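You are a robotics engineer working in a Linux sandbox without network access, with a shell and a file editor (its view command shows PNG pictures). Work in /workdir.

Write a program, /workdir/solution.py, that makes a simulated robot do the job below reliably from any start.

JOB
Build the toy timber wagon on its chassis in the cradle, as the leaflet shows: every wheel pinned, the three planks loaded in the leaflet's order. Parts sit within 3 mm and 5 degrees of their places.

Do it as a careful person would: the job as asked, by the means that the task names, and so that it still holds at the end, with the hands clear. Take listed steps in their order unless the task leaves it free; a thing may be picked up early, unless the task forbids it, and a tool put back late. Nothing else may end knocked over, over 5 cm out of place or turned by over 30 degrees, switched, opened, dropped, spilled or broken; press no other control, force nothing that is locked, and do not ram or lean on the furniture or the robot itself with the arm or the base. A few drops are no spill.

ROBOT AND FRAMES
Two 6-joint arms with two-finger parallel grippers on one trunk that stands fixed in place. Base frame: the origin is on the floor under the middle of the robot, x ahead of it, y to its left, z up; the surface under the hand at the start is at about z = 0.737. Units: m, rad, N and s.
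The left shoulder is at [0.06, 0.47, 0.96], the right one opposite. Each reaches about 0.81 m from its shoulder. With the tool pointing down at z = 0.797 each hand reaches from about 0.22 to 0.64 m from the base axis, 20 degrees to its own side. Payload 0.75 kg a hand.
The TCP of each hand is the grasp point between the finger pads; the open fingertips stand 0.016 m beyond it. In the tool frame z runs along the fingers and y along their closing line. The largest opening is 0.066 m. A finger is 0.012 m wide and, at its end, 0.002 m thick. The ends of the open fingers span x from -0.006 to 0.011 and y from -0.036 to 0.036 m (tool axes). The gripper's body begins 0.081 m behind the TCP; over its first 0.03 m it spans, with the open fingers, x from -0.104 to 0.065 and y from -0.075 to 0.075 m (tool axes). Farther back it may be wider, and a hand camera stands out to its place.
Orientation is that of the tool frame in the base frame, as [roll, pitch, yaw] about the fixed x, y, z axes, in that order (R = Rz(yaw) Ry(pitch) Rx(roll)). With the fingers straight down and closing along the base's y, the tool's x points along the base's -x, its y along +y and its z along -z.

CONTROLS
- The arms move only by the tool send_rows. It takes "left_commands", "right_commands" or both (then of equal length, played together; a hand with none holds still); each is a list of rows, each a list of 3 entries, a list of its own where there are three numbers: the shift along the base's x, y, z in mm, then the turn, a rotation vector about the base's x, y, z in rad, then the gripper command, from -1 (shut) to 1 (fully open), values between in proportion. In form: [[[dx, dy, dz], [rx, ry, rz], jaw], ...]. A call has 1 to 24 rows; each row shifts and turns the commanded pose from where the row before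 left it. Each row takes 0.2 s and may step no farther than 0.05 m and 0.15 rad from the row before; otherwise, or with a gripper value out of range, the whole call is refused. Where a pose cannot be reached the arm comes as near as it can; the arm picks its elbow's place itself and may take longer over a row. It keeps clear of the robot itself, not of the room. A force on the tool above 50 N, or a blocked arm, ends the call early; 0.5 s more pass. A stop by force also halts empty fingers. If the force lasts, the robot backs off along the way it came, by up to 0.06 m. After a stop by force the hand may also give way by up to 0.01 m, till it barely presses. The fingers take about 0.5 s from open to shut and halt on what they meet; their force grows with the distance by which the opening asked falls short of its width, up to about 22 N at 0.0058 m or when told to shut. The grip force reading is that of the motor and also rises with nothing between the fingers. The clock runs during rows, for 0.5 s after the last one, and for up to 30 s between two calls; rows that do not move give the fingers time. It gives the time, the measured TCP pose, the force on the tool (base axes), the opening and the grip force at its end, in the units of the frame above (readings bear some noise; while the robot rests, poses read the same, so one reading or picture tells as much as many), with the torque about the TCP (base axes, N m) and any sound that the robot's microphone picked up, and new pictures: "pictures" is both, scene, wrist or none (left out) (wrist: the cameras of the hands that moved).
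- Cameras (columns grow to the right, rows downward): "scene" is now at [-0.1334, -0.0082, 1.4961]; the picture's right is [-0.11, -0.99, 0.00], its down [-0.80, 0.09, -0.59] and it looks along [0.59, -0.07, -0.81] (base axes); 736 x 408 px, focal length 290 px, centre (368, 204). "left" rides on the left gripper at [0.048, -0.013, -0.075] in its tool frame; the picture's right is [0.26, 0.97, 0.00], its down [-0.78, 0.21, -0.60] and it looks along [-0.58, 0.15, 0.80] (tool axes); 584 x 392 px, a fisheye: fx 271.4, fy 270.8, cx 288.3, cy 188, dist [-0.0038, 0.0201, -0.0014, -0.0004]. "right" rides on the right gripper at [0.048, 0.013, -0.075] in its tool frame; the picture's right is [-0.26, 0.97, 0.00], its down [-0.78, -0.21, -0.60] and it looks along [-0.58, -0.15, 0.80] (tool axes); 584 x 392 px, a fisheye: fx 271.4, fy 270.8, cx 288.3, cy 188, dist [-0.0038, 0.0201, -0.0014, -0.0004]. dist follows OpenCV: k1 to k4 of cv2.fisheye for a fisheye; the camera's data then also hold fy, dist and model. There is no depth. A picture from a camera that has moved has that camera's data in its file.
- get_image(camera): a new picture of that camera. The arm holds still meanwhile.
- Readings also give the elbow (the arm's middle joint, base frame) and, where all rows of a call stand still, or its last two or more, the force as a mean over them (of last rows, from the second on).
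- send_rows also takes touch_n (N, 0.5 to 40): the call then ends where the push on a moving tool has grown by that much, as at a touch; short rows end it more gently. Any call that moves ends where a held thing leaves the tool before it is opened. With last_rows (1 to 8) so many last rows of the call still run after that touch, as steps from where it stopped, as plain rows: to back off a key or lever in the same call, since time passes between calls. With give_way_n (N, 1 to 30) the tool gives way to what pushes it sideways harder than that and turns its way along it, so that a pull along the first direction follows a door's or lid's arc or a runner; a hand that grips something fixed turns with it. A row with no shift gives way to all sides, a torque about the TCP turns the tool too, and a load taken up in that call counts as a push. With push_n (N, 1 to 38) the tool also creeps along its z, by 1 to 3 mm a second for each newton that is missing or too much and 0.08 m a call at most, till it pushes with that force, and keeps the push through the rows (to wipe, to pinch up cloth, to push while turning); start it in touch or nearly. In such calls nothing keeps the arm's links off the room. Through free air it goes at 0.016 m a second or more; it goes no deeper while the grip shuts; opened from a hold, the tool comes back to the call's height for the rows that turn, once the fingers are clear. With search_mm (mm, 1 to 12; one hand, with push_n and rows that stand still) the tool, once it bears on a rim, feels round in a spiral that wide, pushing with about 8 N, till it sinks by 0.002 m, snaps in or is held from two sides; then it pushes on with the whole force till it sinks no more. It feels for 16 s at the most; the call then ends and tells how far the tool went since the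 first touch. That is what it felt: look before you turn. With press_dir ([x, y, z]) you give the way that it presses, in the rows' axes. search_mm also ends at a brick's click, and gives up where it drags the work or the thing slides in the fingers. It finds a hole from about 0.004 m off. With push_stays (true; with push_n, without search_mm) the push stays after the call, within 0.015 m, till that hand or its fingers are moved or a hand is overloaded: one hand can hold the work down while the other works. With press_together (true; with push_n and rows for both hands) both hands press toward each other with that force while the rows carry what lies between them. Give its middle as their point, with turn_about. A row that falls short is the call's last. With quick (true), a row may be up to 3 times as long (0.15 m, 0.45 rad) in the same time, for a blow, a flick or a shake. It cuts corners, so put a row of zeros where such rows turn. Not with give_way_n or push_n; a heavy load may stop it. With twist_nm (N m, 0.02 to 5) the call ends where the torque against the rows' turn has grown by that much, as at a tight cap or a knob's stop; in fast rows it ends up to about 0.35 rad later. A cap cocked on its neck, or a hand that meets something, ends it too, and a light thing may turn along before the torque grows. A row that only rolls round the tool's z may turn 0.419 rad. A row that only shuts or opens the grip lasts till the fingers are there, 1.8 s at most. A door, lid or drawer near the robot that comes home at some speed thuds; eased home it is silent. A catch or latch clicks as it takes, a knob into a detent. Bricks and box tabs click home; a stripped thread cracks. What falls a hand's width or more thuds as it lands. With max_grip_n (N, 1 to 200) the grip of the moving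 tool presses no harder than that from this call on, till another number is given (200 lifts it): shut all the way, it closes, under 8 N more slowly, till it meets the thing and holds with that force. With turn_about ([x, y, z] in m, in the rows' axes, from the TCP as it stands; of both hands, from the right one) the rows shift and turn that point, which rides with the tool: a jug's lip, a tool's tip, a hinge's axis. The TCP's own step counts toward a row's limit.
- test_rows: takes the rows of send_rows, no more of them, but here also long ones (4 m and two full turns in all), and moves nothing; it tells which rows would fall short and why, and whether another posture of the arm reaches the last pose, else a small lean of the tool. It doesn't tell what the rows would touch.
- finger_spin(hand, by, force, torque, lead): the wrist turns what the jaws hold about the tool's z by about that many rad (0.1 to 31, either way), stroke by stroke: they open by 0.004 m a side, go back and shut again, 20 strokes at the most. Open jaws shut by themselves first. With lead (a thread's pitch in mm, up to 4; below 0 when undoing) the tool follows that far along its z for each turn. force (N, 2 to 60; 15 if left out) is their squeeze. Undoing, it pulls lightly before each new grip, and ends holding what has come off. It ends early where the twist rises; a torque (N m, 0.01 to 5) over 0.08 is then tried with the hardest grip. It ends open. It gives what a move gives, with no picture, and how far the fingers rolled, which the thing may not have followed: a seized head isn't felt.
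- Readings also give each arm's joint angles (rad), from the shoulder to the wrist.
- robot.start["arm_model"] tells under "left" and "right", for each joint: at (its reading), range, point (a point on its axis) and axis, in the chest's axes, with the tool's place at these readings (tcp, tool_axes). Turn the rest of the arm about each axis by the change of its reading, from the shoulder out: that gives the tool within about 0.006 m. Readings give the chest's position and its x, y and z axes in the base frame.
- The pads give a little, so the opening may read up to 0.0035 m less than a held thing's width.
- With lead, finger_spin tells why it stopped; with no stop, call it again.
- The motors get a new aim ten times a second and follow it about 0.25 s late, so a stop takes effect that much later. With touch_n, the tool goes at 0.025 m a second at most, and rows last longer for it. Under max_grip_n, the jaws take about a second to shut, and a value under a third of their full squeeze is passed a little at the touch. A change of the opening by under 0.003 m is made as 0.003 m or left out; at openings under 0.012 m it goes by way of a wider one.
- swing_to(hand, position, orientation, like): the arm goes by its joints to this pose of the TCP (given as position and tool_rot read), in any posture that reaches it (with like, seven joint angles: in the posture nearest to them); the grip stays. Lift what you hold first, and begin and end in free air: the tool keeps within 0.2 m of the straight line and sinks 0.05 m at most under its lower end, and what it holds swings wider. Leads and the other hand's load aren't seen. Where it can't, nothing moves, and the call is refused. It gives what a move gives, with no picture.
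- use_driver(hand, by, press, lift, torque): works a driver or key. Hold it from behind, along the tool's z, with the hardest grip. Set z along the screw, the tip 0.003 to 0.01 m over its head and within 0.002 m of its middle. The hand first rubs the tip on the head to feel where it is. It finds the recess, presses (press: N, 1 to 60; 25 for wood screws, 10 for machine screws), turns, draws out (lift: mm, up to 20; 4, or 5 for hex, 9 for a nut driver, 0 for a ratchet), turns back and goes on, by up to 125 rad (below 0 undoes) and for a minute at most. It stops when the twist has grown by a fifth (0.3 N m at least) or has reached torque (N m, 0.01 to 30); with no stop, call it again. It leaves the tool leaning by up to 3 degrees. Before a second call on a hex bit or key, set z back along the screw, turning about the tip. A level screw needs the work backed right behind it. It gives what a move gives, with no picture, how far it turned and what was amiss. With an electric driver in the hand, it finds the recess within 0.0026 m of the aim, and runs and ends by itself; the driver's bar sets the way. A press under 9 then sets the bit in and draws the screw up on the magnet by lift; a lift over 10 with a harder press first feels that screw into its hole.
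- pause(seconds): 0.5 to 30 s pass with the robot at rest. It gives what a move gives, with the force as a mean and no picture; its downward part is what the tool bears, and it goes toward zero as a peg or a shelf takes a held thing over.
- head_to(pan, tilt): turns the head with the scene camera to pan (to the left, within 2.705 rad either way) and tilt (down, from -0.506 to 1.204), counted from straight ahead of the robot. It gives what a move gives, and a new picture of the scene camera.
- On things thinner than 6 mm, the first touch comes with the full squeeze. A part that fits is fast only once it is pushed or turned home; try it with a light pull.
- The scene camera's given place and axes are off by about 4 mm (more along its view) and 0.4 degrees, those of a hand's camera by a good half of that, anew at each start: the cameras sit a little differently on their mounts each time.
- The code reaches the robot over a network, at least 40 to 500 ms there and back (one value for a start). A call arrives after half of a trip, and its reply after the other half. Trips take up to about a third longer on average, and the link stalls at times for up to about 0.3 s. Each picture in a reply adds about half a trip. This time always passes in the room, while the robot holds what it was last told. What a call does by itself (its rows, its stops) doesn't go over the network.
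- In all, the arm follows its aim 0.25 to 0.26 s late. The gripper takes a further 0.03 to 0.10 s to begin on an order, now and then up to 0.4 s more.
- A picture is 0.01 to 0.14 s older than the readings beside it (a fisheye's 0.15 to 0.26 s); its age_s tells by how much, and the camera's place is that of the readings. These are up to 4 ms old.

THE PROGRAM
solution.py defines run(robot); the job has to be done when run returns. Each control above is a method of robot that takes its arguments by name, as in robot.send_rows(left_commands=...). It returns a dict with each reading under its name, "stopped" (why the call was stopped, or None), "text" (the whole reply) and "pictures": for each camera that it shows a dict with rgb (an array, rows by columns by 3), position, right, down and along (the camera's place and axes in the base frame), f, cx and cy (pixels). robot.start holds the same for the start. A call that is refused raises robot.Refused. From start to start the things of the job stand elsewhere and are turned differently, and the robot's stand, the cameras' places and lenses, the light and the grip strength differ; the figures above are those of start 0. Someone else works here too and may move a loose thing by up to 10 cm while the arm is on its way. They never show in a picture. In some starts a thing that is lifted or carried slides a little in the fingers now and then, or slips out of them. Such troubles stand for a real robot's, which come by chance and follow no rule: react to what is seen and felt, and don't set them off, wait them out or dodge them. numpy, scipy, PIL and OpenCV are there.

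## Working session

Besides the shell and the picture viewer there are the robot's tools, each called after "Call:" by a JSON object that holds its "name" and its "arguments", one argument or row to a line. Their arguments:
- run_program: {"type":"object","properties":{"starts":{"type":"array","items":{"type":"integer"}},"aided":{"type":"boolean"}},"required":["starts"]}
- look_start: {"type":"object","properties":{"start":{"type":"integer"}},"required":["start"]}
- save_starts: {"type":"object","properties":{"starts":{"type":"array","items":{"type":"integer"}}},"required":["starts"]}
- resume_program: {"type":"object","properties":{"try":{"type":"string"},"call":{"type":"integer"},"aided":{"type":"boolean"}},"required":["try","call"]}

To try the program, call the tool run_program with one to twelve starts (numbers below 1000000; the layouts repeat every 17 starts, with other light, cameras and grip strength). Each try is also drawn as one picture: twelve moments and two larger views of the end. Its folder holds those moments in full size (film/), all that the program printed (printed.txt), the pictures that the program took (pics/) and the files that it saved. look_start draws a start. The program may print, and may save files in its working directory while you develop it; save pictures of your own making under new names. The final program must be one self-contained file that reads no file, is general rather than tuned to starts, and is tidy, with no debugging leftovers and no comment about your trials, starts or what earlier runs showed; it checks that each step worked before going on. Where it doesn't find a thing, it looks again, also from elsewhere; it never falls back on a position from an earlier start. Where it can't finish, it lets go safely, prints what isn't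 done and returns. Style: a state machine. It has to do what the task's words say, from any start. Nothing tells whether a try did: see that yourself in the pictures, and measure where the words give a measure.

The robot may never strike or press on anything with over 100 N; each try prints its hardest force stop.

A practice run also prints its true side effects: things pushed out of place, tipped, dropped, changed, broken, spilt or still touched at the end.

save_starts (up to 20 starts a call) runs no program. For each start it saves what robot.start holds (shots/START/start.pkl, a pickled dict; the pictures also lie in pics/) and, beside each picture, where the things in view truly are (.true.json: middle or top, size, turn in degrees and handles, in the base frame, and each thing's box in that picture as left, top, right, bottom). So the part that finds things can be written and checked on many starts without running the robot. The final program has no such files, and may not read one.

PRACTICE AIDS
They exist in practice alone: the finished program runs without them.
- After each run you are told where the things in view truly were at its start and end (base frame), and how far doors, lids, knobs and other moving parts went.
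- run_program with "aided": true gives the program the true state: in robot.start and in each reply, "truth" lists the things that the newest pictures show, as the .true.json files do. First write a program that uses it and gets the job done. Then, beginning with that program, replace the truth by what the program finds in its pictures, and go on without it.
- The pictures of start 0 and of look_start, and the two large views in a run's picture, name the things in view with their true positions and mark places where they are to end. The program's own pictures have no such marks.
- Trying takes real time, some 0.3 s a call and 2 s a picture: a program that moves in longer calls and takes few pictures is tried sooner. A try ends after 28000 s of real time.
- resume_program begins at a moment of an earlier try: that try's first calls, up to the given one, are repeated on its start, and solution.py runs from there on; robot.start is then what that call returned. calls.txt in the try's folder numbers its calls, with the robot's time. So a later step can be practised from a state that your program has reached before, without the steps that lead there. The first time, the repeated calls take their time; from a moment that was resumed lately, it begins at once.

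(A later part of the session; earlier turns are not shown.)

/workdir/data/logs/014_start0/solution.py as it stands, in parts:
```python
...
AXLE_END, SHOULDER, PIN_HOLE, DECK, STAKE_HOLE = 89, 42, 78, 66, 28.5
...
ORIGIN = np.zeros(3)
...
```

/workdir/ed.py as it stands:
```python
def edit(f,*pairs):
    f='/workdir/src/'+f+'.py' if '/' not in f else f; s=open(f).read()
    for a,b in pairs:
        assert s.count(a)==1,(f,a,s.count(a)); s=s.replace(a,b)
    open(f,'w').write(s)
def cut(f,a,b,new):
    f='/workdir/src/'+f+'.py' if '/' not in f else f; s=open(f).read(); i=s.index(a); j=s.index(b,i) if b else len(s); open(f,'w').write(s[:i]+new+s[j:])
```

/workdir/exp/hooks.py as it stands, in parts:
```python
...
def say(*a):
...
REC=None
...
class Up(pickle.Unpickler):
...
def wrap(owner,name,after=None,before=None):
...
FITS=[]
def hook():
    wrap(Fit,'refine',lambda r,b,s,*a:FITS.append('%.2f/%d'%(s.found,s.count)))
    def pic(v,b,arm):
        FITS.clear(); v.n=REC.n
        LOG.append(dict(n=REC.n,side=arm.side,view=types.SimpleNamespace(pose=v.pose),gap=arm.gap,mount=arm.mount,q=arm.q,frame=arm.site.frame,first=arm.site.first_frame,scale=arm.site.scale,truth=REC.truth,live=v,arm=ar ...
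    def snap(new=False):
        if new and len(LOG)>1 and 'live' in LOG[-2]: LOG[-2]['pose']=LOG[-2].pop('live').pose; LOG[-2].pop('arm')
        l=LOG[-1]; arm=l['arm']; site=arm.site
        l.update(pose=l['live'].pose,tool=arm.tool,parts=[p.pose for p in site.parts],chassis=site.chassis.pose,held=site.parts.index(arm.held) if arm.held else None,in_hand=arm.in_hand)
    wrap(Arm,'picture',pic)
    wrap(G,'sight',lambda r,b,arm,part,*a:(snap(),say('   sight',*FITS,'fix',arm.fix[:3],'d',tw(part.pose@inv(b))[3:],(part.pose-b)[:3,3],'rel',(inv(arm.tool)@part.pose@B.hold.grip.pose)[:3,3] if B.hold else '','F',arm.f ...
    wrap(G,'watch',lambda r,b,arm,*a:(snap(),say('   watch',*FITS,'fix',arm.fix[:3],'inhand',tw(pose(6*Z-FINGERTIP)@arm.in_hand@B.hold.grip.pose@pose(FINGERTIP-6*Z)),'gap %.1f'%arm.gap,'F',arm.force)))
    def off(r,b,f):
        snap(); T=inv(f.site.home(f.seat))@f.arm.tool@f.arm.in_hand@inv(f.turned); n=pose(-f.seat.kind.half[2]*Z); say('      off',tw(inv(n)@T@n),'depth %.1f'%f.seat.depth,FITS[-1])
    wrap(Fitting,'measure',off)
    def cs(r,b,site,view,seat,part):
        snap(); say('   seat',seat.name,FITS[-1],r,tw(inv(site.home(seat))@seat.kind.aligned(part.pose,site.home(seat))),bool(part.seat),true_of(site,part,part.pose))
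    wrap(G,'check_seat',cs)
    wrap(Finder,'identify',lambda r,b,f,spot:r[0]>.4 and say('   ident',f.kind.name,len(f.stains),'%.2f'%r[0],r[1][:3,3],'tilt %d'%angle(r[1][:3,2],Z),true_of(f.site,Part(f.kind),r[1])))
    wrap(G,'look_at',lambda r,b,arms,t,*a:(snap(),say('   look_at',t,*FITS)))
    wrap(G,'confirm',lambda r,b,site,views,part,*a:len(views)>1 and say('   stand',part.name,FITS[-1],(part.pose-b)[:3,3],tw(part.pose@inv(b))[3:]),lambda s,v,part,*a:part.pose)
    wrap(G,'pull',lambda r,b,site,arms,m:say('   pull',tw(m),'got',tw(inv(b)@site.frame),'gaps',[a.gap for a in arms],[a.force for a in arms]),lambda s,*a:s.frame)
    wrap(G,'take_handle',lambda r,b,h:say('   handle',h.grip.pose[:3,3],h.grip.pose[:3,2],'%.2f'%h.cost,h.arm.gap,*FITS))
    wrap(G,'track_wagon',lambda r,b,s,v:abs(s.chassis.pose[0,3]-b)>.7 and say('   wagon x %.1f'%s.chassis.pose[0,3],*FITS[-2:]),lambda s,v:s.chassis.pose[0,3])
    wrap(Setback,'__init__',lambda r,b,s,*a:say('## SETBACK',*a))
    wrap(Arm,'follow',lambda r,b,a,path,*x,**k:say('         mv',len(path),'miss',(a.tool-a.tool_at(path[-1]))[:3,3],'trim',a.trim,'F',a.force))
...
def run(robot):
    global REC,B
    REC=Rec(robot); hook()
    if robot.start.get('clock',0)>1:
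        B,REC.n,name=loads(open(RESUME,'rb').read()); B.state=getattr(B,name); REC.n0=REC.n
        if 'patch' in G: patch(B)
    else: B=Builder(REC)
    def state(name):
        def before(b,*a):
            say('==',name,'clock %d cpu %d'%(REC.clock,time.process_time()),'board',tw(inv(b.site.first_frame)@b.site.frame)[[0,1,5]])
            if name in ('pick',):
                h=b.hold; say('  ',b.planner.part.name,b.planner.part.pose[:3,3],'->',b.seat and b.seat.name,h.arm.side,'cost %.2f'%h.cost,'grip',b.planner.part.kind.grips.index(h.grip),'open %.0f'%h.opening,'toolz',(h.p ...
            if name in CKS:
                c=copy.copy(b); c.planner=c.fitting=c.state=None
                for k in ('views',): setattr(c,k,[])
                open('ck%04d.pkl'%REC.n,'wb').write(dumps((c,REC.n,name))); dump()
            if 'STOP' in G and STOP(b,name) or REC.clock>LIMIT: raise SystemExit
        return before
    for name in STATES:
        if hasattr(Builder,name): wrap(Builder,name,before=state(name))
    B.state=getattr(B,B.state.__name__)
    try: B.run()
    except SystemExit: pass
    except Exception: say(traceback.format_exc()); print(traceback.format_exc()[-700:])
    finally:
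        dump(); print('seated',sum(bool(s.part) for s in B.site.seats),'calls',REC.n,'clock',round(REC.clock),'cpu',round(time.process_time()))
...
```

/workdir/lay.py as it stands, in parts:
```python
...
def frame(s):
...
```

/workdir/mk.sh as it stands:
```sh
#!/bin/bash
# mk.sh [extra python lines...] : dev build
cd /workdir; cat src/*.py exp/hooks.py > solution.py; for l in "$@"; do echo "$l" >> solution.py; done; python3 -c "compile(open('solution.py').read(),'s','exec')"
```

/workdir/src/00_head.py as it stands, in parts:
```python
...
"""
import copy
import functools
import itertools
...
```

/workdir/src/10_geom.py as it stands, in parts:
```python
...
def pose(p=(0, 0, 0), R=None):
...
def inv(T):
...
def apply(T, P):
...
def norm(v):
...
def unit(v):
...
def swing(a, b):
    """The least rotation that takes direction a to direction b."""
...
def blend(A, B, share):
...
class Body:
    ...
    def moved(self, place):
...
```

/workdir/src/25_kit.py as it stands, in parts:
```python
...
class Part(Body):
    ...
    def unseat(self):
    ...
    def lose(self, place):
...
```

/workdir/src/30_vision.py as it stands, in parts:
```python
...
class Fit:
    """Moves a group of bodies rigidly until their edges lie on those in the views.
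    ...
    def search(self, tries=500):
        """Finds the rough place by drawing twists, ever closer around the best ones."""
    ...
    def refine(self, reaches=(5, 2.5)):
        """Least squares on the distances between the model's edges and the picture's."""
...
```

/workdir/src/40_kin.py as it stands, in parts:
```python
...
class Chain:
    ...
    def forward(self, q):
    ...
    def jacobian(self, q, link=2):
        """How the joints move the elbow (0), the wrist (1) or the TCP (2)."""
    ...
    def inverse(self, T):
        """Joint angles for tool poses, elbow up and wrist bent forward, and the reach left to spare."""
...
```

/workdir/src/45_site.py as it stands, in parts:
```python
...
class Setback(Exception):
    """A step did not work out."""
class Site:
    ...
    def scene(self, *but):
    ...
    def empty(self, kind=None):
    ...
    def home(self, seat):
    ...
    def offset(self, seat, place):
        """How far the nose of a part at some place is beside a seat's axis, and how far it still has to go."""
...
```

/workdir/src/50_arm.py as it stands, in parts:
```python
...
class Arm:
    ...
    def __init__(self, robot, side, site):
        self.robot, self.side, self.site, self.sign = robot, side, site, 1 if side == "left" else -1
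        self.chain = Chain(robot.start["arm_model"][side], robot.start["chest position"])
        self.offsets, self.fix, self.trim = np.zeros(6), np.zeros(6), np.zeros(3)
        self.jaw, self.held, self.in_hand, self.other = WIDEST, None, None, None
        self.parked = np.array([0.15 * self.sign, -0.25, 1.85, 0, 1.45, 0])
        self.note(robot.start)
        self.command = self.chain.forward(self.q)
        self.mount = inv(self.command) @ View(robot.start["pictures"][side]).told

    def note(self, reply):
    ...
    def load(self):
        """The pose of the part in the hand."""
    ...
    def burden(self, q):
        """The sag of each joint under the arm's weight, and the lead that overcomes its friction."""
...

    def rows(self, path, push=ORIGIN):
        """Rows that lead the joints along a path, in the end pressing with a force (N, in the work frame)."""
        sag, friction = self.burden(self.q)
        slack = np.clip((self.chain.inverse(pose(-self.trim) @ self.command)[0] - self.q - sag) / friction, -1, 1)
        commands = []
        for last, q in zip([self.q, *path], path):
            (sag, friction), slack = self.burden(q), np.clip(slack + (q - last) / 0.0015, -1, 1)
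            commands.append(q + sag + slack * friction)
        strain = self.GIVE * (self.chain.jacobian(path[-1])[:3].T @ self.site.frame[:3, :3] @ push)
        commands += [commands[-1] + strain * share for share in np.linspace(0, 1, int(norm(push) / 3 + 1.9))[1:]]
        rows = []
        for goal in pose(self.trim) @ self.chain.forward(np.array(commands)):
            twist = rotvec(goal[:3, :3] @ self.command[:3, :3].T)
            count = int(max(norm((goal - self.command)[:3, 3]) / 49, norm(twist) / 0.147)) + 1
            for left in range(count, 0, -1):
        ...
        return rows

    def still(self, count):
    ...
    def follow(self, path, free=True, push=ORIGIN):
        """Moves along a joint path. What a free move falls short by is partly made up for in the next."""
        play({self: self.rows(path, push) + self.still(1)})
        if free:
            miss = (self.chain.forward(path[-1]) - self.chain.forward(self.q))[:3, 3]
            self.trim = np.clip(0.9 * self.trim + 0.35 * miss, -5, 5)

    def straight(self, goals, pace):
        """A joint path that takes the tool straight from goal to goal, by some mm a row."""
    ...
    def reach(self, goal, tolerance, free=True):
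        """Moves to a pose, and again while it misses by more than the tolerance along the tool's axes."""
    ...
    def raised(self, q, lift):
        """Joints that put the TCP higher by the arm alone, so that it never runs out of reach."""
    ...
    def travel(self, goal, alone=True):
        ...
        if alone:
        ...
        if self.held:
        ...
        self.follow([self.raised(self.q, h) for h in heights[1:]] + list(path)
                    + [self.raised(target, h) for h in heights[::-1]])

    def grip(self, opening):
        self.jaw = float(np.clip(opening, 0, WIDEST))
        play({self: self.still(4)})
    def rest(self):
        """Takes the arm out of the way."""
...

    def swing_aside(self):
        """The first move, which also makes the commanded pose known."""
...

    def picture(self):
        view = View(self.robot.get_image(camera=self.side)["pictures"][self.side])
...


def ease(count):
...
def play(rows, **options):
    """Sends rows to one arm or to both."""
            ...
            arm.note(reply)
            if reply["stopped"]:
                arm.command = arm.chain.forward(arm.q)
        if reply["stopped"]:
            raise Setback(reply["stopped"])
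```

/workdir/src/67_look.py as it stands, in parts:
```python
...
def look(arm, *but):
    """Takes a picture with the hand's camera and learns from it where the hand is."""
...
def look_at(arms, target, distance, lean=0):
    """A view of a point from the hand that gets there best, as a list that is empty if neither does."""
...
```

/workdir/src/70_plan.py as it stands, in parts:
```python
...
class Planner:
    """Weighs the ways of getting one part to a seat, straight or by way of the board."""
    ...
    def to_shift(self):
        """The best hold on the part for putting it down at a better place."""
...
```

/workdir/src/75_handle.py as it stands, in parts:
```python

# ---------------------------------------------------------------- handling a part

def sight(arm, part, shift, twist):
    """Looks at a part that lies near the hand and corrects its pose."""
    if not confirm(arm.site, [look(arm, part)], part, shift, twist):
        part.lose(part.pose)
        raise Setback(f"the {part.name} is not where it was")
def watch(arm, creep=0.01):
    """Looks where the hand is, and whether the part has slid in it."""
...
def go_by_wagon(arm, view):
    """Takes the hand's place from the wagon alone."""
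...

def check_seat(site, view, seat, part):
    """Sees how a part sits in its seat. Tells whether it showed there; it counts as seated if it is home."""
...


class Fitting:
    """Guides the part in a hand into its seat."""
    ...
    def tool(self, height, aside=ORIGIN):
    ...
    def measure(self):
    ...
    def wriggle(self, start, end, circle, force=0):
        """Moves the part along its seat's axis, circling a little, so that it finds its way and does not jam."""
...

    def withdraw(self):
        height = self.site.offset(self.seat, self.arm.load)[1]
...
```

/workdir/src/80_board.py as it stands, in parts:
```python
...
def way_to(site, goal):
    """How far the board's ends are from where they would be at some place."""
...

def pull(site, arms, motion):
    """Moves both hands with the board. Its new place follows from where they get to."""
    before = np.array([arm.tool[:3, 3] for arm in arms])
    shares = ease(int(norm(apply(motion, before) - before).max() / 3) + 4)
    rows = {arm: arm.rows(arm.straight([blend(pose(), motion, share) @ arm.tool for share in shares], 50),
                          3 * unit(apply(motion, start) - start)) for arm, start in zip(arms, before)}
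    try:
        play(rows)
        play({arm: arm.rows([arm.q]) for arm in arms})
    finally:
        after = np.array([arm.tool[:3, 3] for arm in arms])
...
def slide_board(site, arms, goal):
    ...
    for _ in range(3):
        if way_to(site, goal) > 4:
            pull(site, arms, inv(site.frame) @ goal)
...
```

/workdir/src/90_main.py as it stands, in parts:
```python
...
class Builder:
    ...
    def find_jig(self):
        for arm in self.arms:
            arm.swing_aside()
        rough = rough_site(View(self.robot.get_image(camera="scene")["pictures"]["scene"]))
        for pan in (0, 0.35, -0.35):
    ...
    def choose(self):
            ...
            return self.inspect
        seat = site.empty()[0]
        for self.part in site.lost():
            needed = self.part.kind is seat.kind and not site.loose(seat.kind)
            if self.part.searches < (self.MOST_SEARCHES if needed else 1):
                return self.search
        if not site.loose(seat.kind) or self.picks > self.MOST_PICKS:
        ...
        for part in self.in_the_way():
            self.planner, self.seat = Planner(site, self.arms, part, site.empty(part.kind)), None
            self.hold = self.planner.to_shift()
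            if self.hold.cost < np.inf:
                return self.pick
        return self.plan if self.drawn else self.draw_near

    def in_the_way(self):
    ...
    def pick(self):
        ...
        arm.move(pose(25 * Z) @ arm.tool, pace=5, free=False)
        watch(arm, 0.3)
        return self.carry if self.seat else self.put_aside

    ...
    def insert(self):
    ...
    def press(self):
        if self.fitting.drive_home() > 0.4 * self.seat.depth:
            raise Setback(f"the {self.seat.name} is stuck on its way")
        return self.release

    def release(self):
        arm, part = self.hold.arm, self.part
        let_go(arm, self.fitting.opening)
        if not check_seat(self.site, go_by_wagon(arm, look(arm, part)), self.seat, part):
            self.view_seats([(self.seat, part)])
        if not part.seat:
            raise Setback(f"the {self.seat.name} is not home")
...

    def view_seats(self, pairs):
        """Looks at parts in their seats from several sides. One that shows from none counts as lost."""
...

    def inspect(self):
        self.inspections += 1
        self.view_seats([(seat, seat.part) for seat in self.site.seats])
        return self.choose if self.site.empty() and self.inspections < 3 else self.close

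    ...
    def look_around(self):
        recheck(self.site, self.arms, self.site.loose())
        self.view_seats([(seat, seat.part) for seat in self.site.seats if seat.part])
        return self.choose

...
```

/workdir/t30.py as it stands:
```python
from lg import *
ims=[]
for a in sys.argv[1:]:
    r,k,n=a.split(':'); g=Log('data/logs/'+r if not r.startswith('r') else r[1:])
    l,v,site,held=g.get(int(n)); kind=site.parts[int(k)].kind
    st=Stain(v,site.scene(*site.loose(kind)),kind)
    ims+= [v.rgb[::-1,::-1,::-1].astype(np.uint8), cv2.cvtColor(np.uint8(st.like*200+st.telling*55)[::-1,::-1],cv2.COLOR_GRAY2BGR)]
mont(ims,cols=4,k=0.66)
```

```bash
cd /workdir && python3 - <<'E'
from ed import *
# ---- arm
edit('50_arm',
('''        self.command = self.chain.forward(self.q)
        self.mount''','''        self.command, self.anchored = self.chain.forward(self.q), False
        self.mount'''),
('''    def rows(self, path, push=ORIGIN):
        """Rows that lead the joints along a path, in the end pressing with a force (N, in the work frame)."""''',
'''    def rows(self, path, pushes):
        """Rows that lead the joints along a path, pressing with a force (N, in the work frame) at each point."""'''),
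('''        for last, q in zip([self.q, *path], path):
''','''        for last, q, push in zip([self.q, *path], path, pushes):
'''),
('''            commands.append(q + sag + slack * friction)
        strain = self.GIVE * (self.chain.jacobian(path[-1])[:3].T @ self.site.frame[:3, :3] @ push)
        commands += [commands[-1] + strain * share for share in np.linspace(0, 1, int(norm(push) / 3 + 1.9))[1:]]
''','''            torque = self.chain.jacobian(q)[:3].T @ self.site.frame[:3, :3] @ push
            commands.append(q + sag + slack * friction + self.GIVE * torque)
'''),
('''        """Moves along a joint path. What a free move falls short by is partly made up for in the next."""
        play({self: self.rows(path, push) + self.still(1)})
''','''        """Moves along a joint path and then presses. What a free move misses by is partly made up for in the next."""
        shares = np.linspace(0, 1, int(norm(push) / 3 + 1.9))[1:]
        pushes = np.outer(np.r_[np.zeros(len(path)), shares], push)
        play({self: self.rows([*path] + [path[-1]] * len(shares), pushes) + self.still(1)})
'''),
("        if free:\n","        if free and self.anchored:\n"),
('''                    + [self.raised(target, h) for h in heights[::-1]])
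''','''                    + [self.raised(target, h) for h in heights[::-1]])
        if not self.anchored:
            self.swing(self.command)
'''),
('''            if reply["stopped"]:
                arm.command = arm.chain.forward(arm.q)
''','''            if reply["stopped"]:
                arm.command = arm.chain.forward(arm.q + arm.burden(arm.q)[0])
                arm.anchored = arm.other.anchored = False
'''))
cut('50_arm','    def swing_aside(self):','    def picture','''    def swing(self, goal):
        """Goes to a pose in the base frame. This makes the commanded pose known, which the rows only add to."""
        like = np.insert(self.chain.inverse(goal)[0] * self.chain.signs, 2, 0)
        with contextlib.suppress(self.robot.Refused):
            self.note(self.robot.swing_to(hand=self.side, position=(goal[:3, 3] / 1000).tolist(), like=like.tolist(),
                                          orientation=Rotation.from_matrix(goal[:3, :3]).as_euler("xyz").tolist()))
            self.command, self.anchored = goal, True

''')
edit('00_head',("import copy\n","import contextlib\nimport copy\n"))
edit('90_main',('''            arm.swing_aside()
''','''            arm.swing(arm.chain.forward(arm.parked))
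            arm.rest()
'''))
# ---- board
cut('80_board','def pull(','    finally:','''def pull(site, arms, motion):
    """Moves both hands with the board, easing it upward so that it cannot jam. Its new place follows from theirs."""
    before = np.array([arm.tool[:3, 3] for arm in arms])
    shares = np.r_[0, ease(int(norm(apply(motion, before) - before).max() / 3) + 4), 1, 1, 1]
    effort = np.r_[0.5, np.ones(len(shares) - 3), 0.5, 0]
    try:
        play({arm: arm.rows(arm.straight([blend(pose(), motion, share) @ arm.tool for share in shares], 50),
                            np.outer(effort, 4 * unit(apply(motion, start) - start) + 2 * Z))
              for arm, start in zip(arms, before)})
''')
edit('80_board',("if way_to(site, goal) > 4:","if way_to(site, goal) > 7:"))
# ---- seats
cut('75_handle','def check_seat(','class Fitting','''def check_seat(site, views, seat, part):
    """Sees how a part sits in its seat. Gives how far it is from home, which is endless if it does not show there."""
    guess = site.home(seat) @ pose(max(site.offset(seat, part.pose)[1], 0) * Z)
    pivot = guess @ pose(min(seat.depth / 2 - seat.kind.half[2], 0) * Z)
    spread = (0.2, 0.2, 3, 2, 2, 0.1) if seat.kind.round else (3, 1, 2, 0.5, 0.5, 1)
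    fit = Fit(views, [part.moved(guess)], site.scene(part), pivot, spread, 2.5).search(250).refine((3, 2))
    if fit.found < 0.5 or fit.count < 12:
        return np.inf
    part.pose = fit.motion @ guess
    return max(site.offset(seat, part.pose))


def view_seats(site, arms, seats):
    """Looks at filled seats, from more sides while in doubt. Those whose part is not home count as empty again."""
    views, misses = {seat: [] for seat in seats}, dict.fromkeys(seats, np.inf)
    for lean, arm in itertools.product((0, 20, -20), arms):
        doubtful = [seat for seat in seats if misses[seat] > SURELY_HOME and seat.place[1, 3] * arm.sign > -40]
        if doubtful:
            middle = np.mean([seat.part.pose[:3, 3] for seat in doubtful], 0)
            for view in look_at([arm], middle + 30 * arm.sign * Y, 210, lean):
                go_by_wagon(arm, view)
                for seat in doubtful:
                    views[seat].append(view)
                    misses[seat] = check_seat(site, views[seat], seat, seat.part)
    for seat, miss in misses.items():
        if miss == np.inf:
            seat.part.lose(seat.part.pose)
        elif miss > HOME:
            seat.part.unseat()


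''')
edit('75_handle',('''handling a part

''','''handling a part

SURELY_HOME, HOME = 1.9, 2.6


'''),
('''    def withdraw(self):''','''    def centre(self):
        """Lifts the part a little and lays it down again until it lies in the middle."""
        for _ in range(3):
            if self.site.offset(self.seat, self.arm.load)[0] < 1.4:
                break
            self.arm.reach(self.tool(3.5), (1, 1.3, 1.8), free=False)
            self.wriggle(3, 0, 0)
            self.measure()

    def withdraw(self):'''))
cut('90_main','    def view_seats(self, pairs):','    def inspect','')
edit('90_main',
('''            raise Setback(f"the {self.seat.name} is stuck on its way")
''','''            raise Setback(f"the {self.seat.name} is stuck on its way")
        if "plank" in self.seat.name:
            self.fitting.centre()
'''),
('''        if not check_seat(self.site, go_by_wagon(arm, look(arm, part)), self.seat, part):
            self.view_seats([(self.seat, part)])
''','''        view = go_by_wagon(arm, look(arm, part))
        part.seat, self.seat.part = self.seat, part
        if check_seat(self.site, [view], self.seat, part) > SURELY_HOME:
            view_seats(self.site, self.arms, [self.seat])
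'''),
("        self.view_seats([(seat, seat.part) for seat in self.site.seats])\n","        view_seats(self.site, self.arms, self.site.seats)\n"),
("        self.view_seats([(seat, seat.part) for seat in self.site.seats if seat.part])\n","        view_seats(self.site, self.arms, [seat for seat in self.site.seats if seat.part])\n"),
("(self.MOST_SEARCHES if needed else 1)","self.MOST_SEARCHES - (not needed)"),
('''        seat = site.empty()[0]
        for self.part''','''        seat = site.empty()[0]
        for later in site.seats[:site.seats.index(seat):-1]:
            if later.part and "plank" in later.name and seat.place[2, 3] > DECK:
                return self.shift(later.part) or self.close
        for self.part'''),
('''            self.planner, self.seat = Planner(site, self.arms, part, site.empty(part.kind)), None
            self.hold = self.planner.to_shift()
            if self.hold.cost < np.inf:
                return self.pick
        return self.plan if self.drawn else self.draw_near
''','''            if self.shift(part):
                return self.pick
        return self.plan if self.drawn else self.draw_near

    def shift(self, part):
        """Plans to move a part out of the way. Gives the state that begins it, or None if there is no way."""
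        part.unseat()
        planner = Planner(self.site, self.arms, part, self.site.empty(part.kind))
        hold = planner.to_shift()
        if hold.cost == np.inf:
            return None
        self.planner, self.hold, self.seat = planner, hold, None
        return self.pick
'''),
('''        watch(arm, 0.3)
''','''        if arm.gap > self.hold.grip.closed.width + 1.5 and not self.seat:
            arm.in_hand = inv(self.hold.grip.pose)
            return self.lay_down
        watch(arm, 0.3)
'''))
edit('exp/hooks.py',("""    def cs(r,b,site,view,seat,part):
        snap(); say('   seat',seat.name,FITS[-1],r,""","""    def cs(r,b,site,view,seat,part):
        snap(); say('   seat',seat.name,len(view),FITS[-1],'%.1f'%r,"""))
E
sed -i "s|f='/workdir/src/'+f+'.py' if '/' not in f else f|f='/workdir/src/'+f+'.py' if '/' not in f else f|" ed.py; python3 - <<'E'
import pickle,json
L=pickle.load(open('/workdir/data/logs/014_start0/log.pkl','rb'))
for t in L[-8]['truth']: print({k:v for k,v in t.items() if k not in('box','boxes')})
E
```

```text
{'name': 'small wheel', 'centre': [0.422, 0.071, 0.778], 'size': [0.056, 0.056, 0.026], 'yaw': -7.0, 'tilt': 90, 'foot_top_z': [0.74, 0.815]}
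{'name': 'linchpin', 'centre': [0.552, 0.076, 0.791], 'size': [0.01, 0.01, 0.035], 'yaw': 30.0, 'tilt': 4, 'foot_top_z': [0.773, 0.809]}
{'name': 'small wheel', 'centre': [0.409, -0.035, 0.778], 'size': [0.056, 0.056, 0.026], 'yaw': -7.0, 'tilt': 90, 'foot_top_z': [0.741, 0.814]}
{'name': 'linchpin', 'centre': [0.533, -0.07, 0.791], 'size': [0.01, 0.01, 0.035], 'yaw': -153.0, 'tilt': 4, 'foot_top_z': [0.773, 0.809]}
{'name': 'large wheel', 'centre': [0.549, 0.055, 0.785], 'size': [0.071, 0.071, 0.026], 'yaw': -7.0, 'tilt': 90, 'foot_top_z': [0.736, 0.835]}
{'name': 'linchpin', 'centre': [0.424, 0.092, 0.783], 'size': [0.01, 0.01, 0.035], 'yaw': -36.0, 'tilt': 4, 'foot_top_z': [0.765, 0.801]}
{'name': 'large wheel', 'centre': [0.536, -0.049, 0.785], 'size': [0.071, 0.071, 0.026], 'yaw': -7.0, 'tilt': 90, 'foot_top_z': [0.736, 0.835]}
{'name': 'linchpin', 'centre': [0.406, -0.054, 0.783], 'size': [0.01, 0.01, 0.035], 'yaw': -171.0, 'tilt': 4, 'foot_top_z': [0.765, 0.801]}
{'name': 'wagon bolster', 'centre': [0.542, 0.003, 0.819], 'size': [0.075, 0.021, 0.019], 'yaw': 85.0, 'tilt': 0, 'foot_top_z': [0.81, 0.829]}
{'name': 'wagon bolster', 'centre': [0.416, 0.018, 0.819], 'size': [0.075, 0.021, 0.019], 'yaw': 81.0, 'tilt': 0, 'foot_top_z': [0.81, 0.829]}
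{'name': 'wagon stake', 'centre': [0.412, -0.008, 0.845], 'size': [0.009, 0.009, 0.06], 'yaw': -156.0, 'tilt': 0, 'foot_top_z': [0.815, 0.875]}
{'name': 'wagon stake', 'centre': [0.42, 0.045, 0.845], 'size': [0.009, 0.009, 0.06], 'yaw': -132.0, 'tilt': 2, 'foot_top_z': [0.815, 0.875]}
{'name': 'wagon stake', 'centre': [0.54, -0.024, 0.845], 'size': [0.009, 0.009, 0.06], 'yaw': -145.0, 'tilt': 0, 'foot_top_z': [0.815, 0.875]}
{'name': 'wagon stake', 'centre': [0.545, 0.031, 0.845], 'size': [0.009, 0.009, 0.06], 'yaw': -175.0, 'tilt': 3, 'foot_top_z': [0.815, 0.875]}
{'name': 'dark toy plank', 'centre': [0.481, 0.012, 0.834], 'size': [0.041, 0.179, 0.011], 'yaw': 83.0, 'tilt': 0, 'foot_top_z': [0.829, 0.84]}
{'name': 'pale toy plank', 'centre': [0.48, 0.011, 0.846], 'size': [0.041, 0.179, 0.011], 'yaw': 83.0, 'tilt': 0, 'foot_top_z': [0.84, 0.851]}
```

```bash
cd /workdir && python3 - <<'E'
from ed import *
edit('exp/hooks.py',("""    wrap(Setback,'__init__'""","""    def score(r,n0,b):
        site=b.site; T=[t for t in REC.all[n0:] if 'centre' in t]; D={}
        if not T: return
        for seat in site.seats:
            c=apply(site.home(seat),(0,0,-10*site.scale*('pin' in seat.name)))
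            C=[(apply(inv(site.frame),np.array(t['centre'])*1000)-c,t['tilt']) for t in T if all(w in t['name'] for w in seat.kind.name.split())]
            C=[x for x in C if norm(x[0])<25]
            if C: D[seat]=min(C,key=lambda x:norm(x[0]))
        ref=[s for s in D if 'pin' in s.name or 'bolster' in s.name]
        A=lambda s:np.c_[np.eye(3),np.cross(Z,s.place[:3,3])]
        x=np.linalg.lstsq(np.vstack([A(s) for s in ref]),np.concatenate([D[s][0] for s in ref]),rcond=None)[0]
        for s in D: say('   TRUE',s.name,D[s][0]-A(s)@x,D[s][1])
        print('true',len(D),'worst',[(s.name,round(float(norm(D[s][0]-A(s)@x)),1)) for s in sorted(D,key=lambda s:-norm(D[s][0]-A(s)@x))[:2]],'tilt',max(min(D[s][1]%90,90-D[s][1]%90) for s in D))
    wrap(Builder,'inspect',score,lambda b:len(REC.all))
    wrap(Setback,'__init__'"""))
E
export OMP_NUM_THREADS=1 OPENBLAS_NUM_THREADS=1; python3 t13.py 0 1 2 3 4 5 6 7 8 > /tmp/a.txt & python3 t13.py 9 10 11 12 13 14 15 16 > /tmp/b.txt; wait; cat /tmp/a.txt /tmp/b.txt
```

```text
0 wR0:1 wL0:1 wR0:1 wL0:0 lR3:1 lR12:4 lR43~1 lL3:1 lR15~4 lL4:2 bL23:3 bL7:0 sR3:1 sR2:1 sR2:0 sR1:0 pL13:1 pL13:1 pL13:1 18s
1 lR41~1 bR2~0 wR0:1 wL0:1 wR0:1 wL0:0 lR4:2 lR11:5 lL82~3 lL4:1 lR13~7 lL4:1 bR16:2 bL6:0 sR3:1 sR2:1 sR2:0 sR1:0 pL9:1 pL13:1 pL13:1 24s
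2 bL5~0 wR0:1 wL0:1 wR0:1 wL0:0 lR4:1 lR3:1 lL42~1 lL4:1 lR128~3 lL3:1 bL13:1 bL6:0 sR3:2 sR3:1 sR2:0 sR1:0 pL9:1 pL13:1 pL13:1 17s
3 wR0:1 wL0:1 wR0:1 wL0:0 lR4:1 lR4:2 lR44~1 lL4:1 lR57~3 lL4:1 bL21:2 bR9:1 sR3:2 sR7:1 sR2:0 sR1:0 pL13:1 pL13:1 pL15:1 14s
4 wR0:1 wL0:1 wR0:0 wL0:0 lR5:2 lR12:4 lR42~2 lL4:1 lR128~4 lL4:1 bR14:2 bL6:0 sR7:1 sR2:1 sR2:0 sR1:0 pL9:1 pL13:1 pL12:2 18s
5 lL8~1 bL11~0 wR0:1 wL0:1 wR0:1 wL0:0 lR5:1 lR4:3 lR41~1 lL4:1 lR42~2 lL4:1 bL15:1 bR9:1 sR3:2 sR7:1 sR2:0 sR1:0 pL9:1 pL13:1 pL13:1 17s
6 bL2~0 lR42~2 wR0:1 wL0:1 wR0:1 wL0:0 lR4:1 lR4:2 lR13~2 lL3:1 lR4~4 lL4:1 bL14:1 bR12:1 sR3:2 sR7:1 sR2:0 sR1:0 pL9:1 pL13:1 pL13:1 20s
7 wR0:1 wL0:1 wR0:1 wL0:0 lR4:1 lR4:2 lR41~1 lL4:1 lR44~1 lL4:1 bL19:1 bR13:1 sR3:2 sR3:1 sR2:0 sR1:0 pL9:1 pL13:1 pL13:1 15s
8 lL8~1 bR4~0 wR0:1 wL0:1 wR0:1 wL0:0 lR5:1 lR3:3 lR12~7 lL4:1 lR27~8 12s
9 wR0:1 wL0:1 wR0:1 wL0:0 lR4:1 lR12:4 lR43~3 lL3:1 lR21~5 lL4:1 bL11:1 bR13:1 sR3:2 sR3:1 sR2:0 sR1:0 pL7:1 pL13:1 pL13:1 20s
10 lR40~3 wR0:1 wL0:1 wR0:1 wL0:0 lR4:1 lR4:2 lR41~1 lL4:1 lR44~2 lL4:1 bL20:1 bR9:0 sR3:1 sR2:1 sR2:0 sR1:0 pL9:1 pL13:1 pL13:1 17s
11 wR0:1 wL0:1 wR0:1 wL0:0 lR4:1 lR10:2 lR42~1 lL4:1 lR41~2 lL4:1 bL23:2 bR51~3 bR8:0 sR3:1 sR3:1 sR2:0 sR1:0 pL9:1 pL13:1 pL13:1 18s
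12 wR0:1 wL0:1 wR0:1 wL0:0 lR3:1 lR3:1 lR41~1 lL4:1 lR42~1 lL3:1 bL21:1 bL7:0 sR3:2 sR7:1 sR2:0 sR1:0 pL9:1 pL13:1 pL13:1 15s
13 lR43~1 wR0:1 wL0:1 wR0:1 wL0:0 lR5:1 lR4:3 lL42~1 lL3:1 lR21~8 lL3:3 bL15:1 bL8:0 sR3:2 sR3:1 sR2:0 sR1:0 pL9:1 pL13:1 pL13:1 18s
14 bR5~0 lR42~1 wR0:1 wL0:1 wR0:1 wL0:0 lR4:1 lR4:1 lR11~2 lL4:1 lR127~5 lL4:1 bR18:2 bL6:0 sR3:1 sR2:1 sR2:0 sR1:0 pL13:1 pL13:1 pL13:1 19s
15 wR0:1 wL0:1 wR0:1 wL0:0 lR4:1 lR4:3 lL44~1 lL4:1 lR13~5 lL4:1 bL29:3 bR13:1 sR3:2 sR3:1 sR2:0 sR1:0 pL13:2 pL13:1 pL19:1 13s
16 wR0:1 wL0:1 wR0:1 wL0:0 lR4:1 lR43~1 lR3:1 lR15~2 lL5:1 lR43~2 lL4:1 bL13:1 bR14:1 sR3:2 sR3:1 sR2:0 sR1:0 pL9:1 pL13:1 pL13:1 19s
```

```bash
cd /workdir && ./mk.sh "LIMIT=2200"
```

```text
(no output)
```

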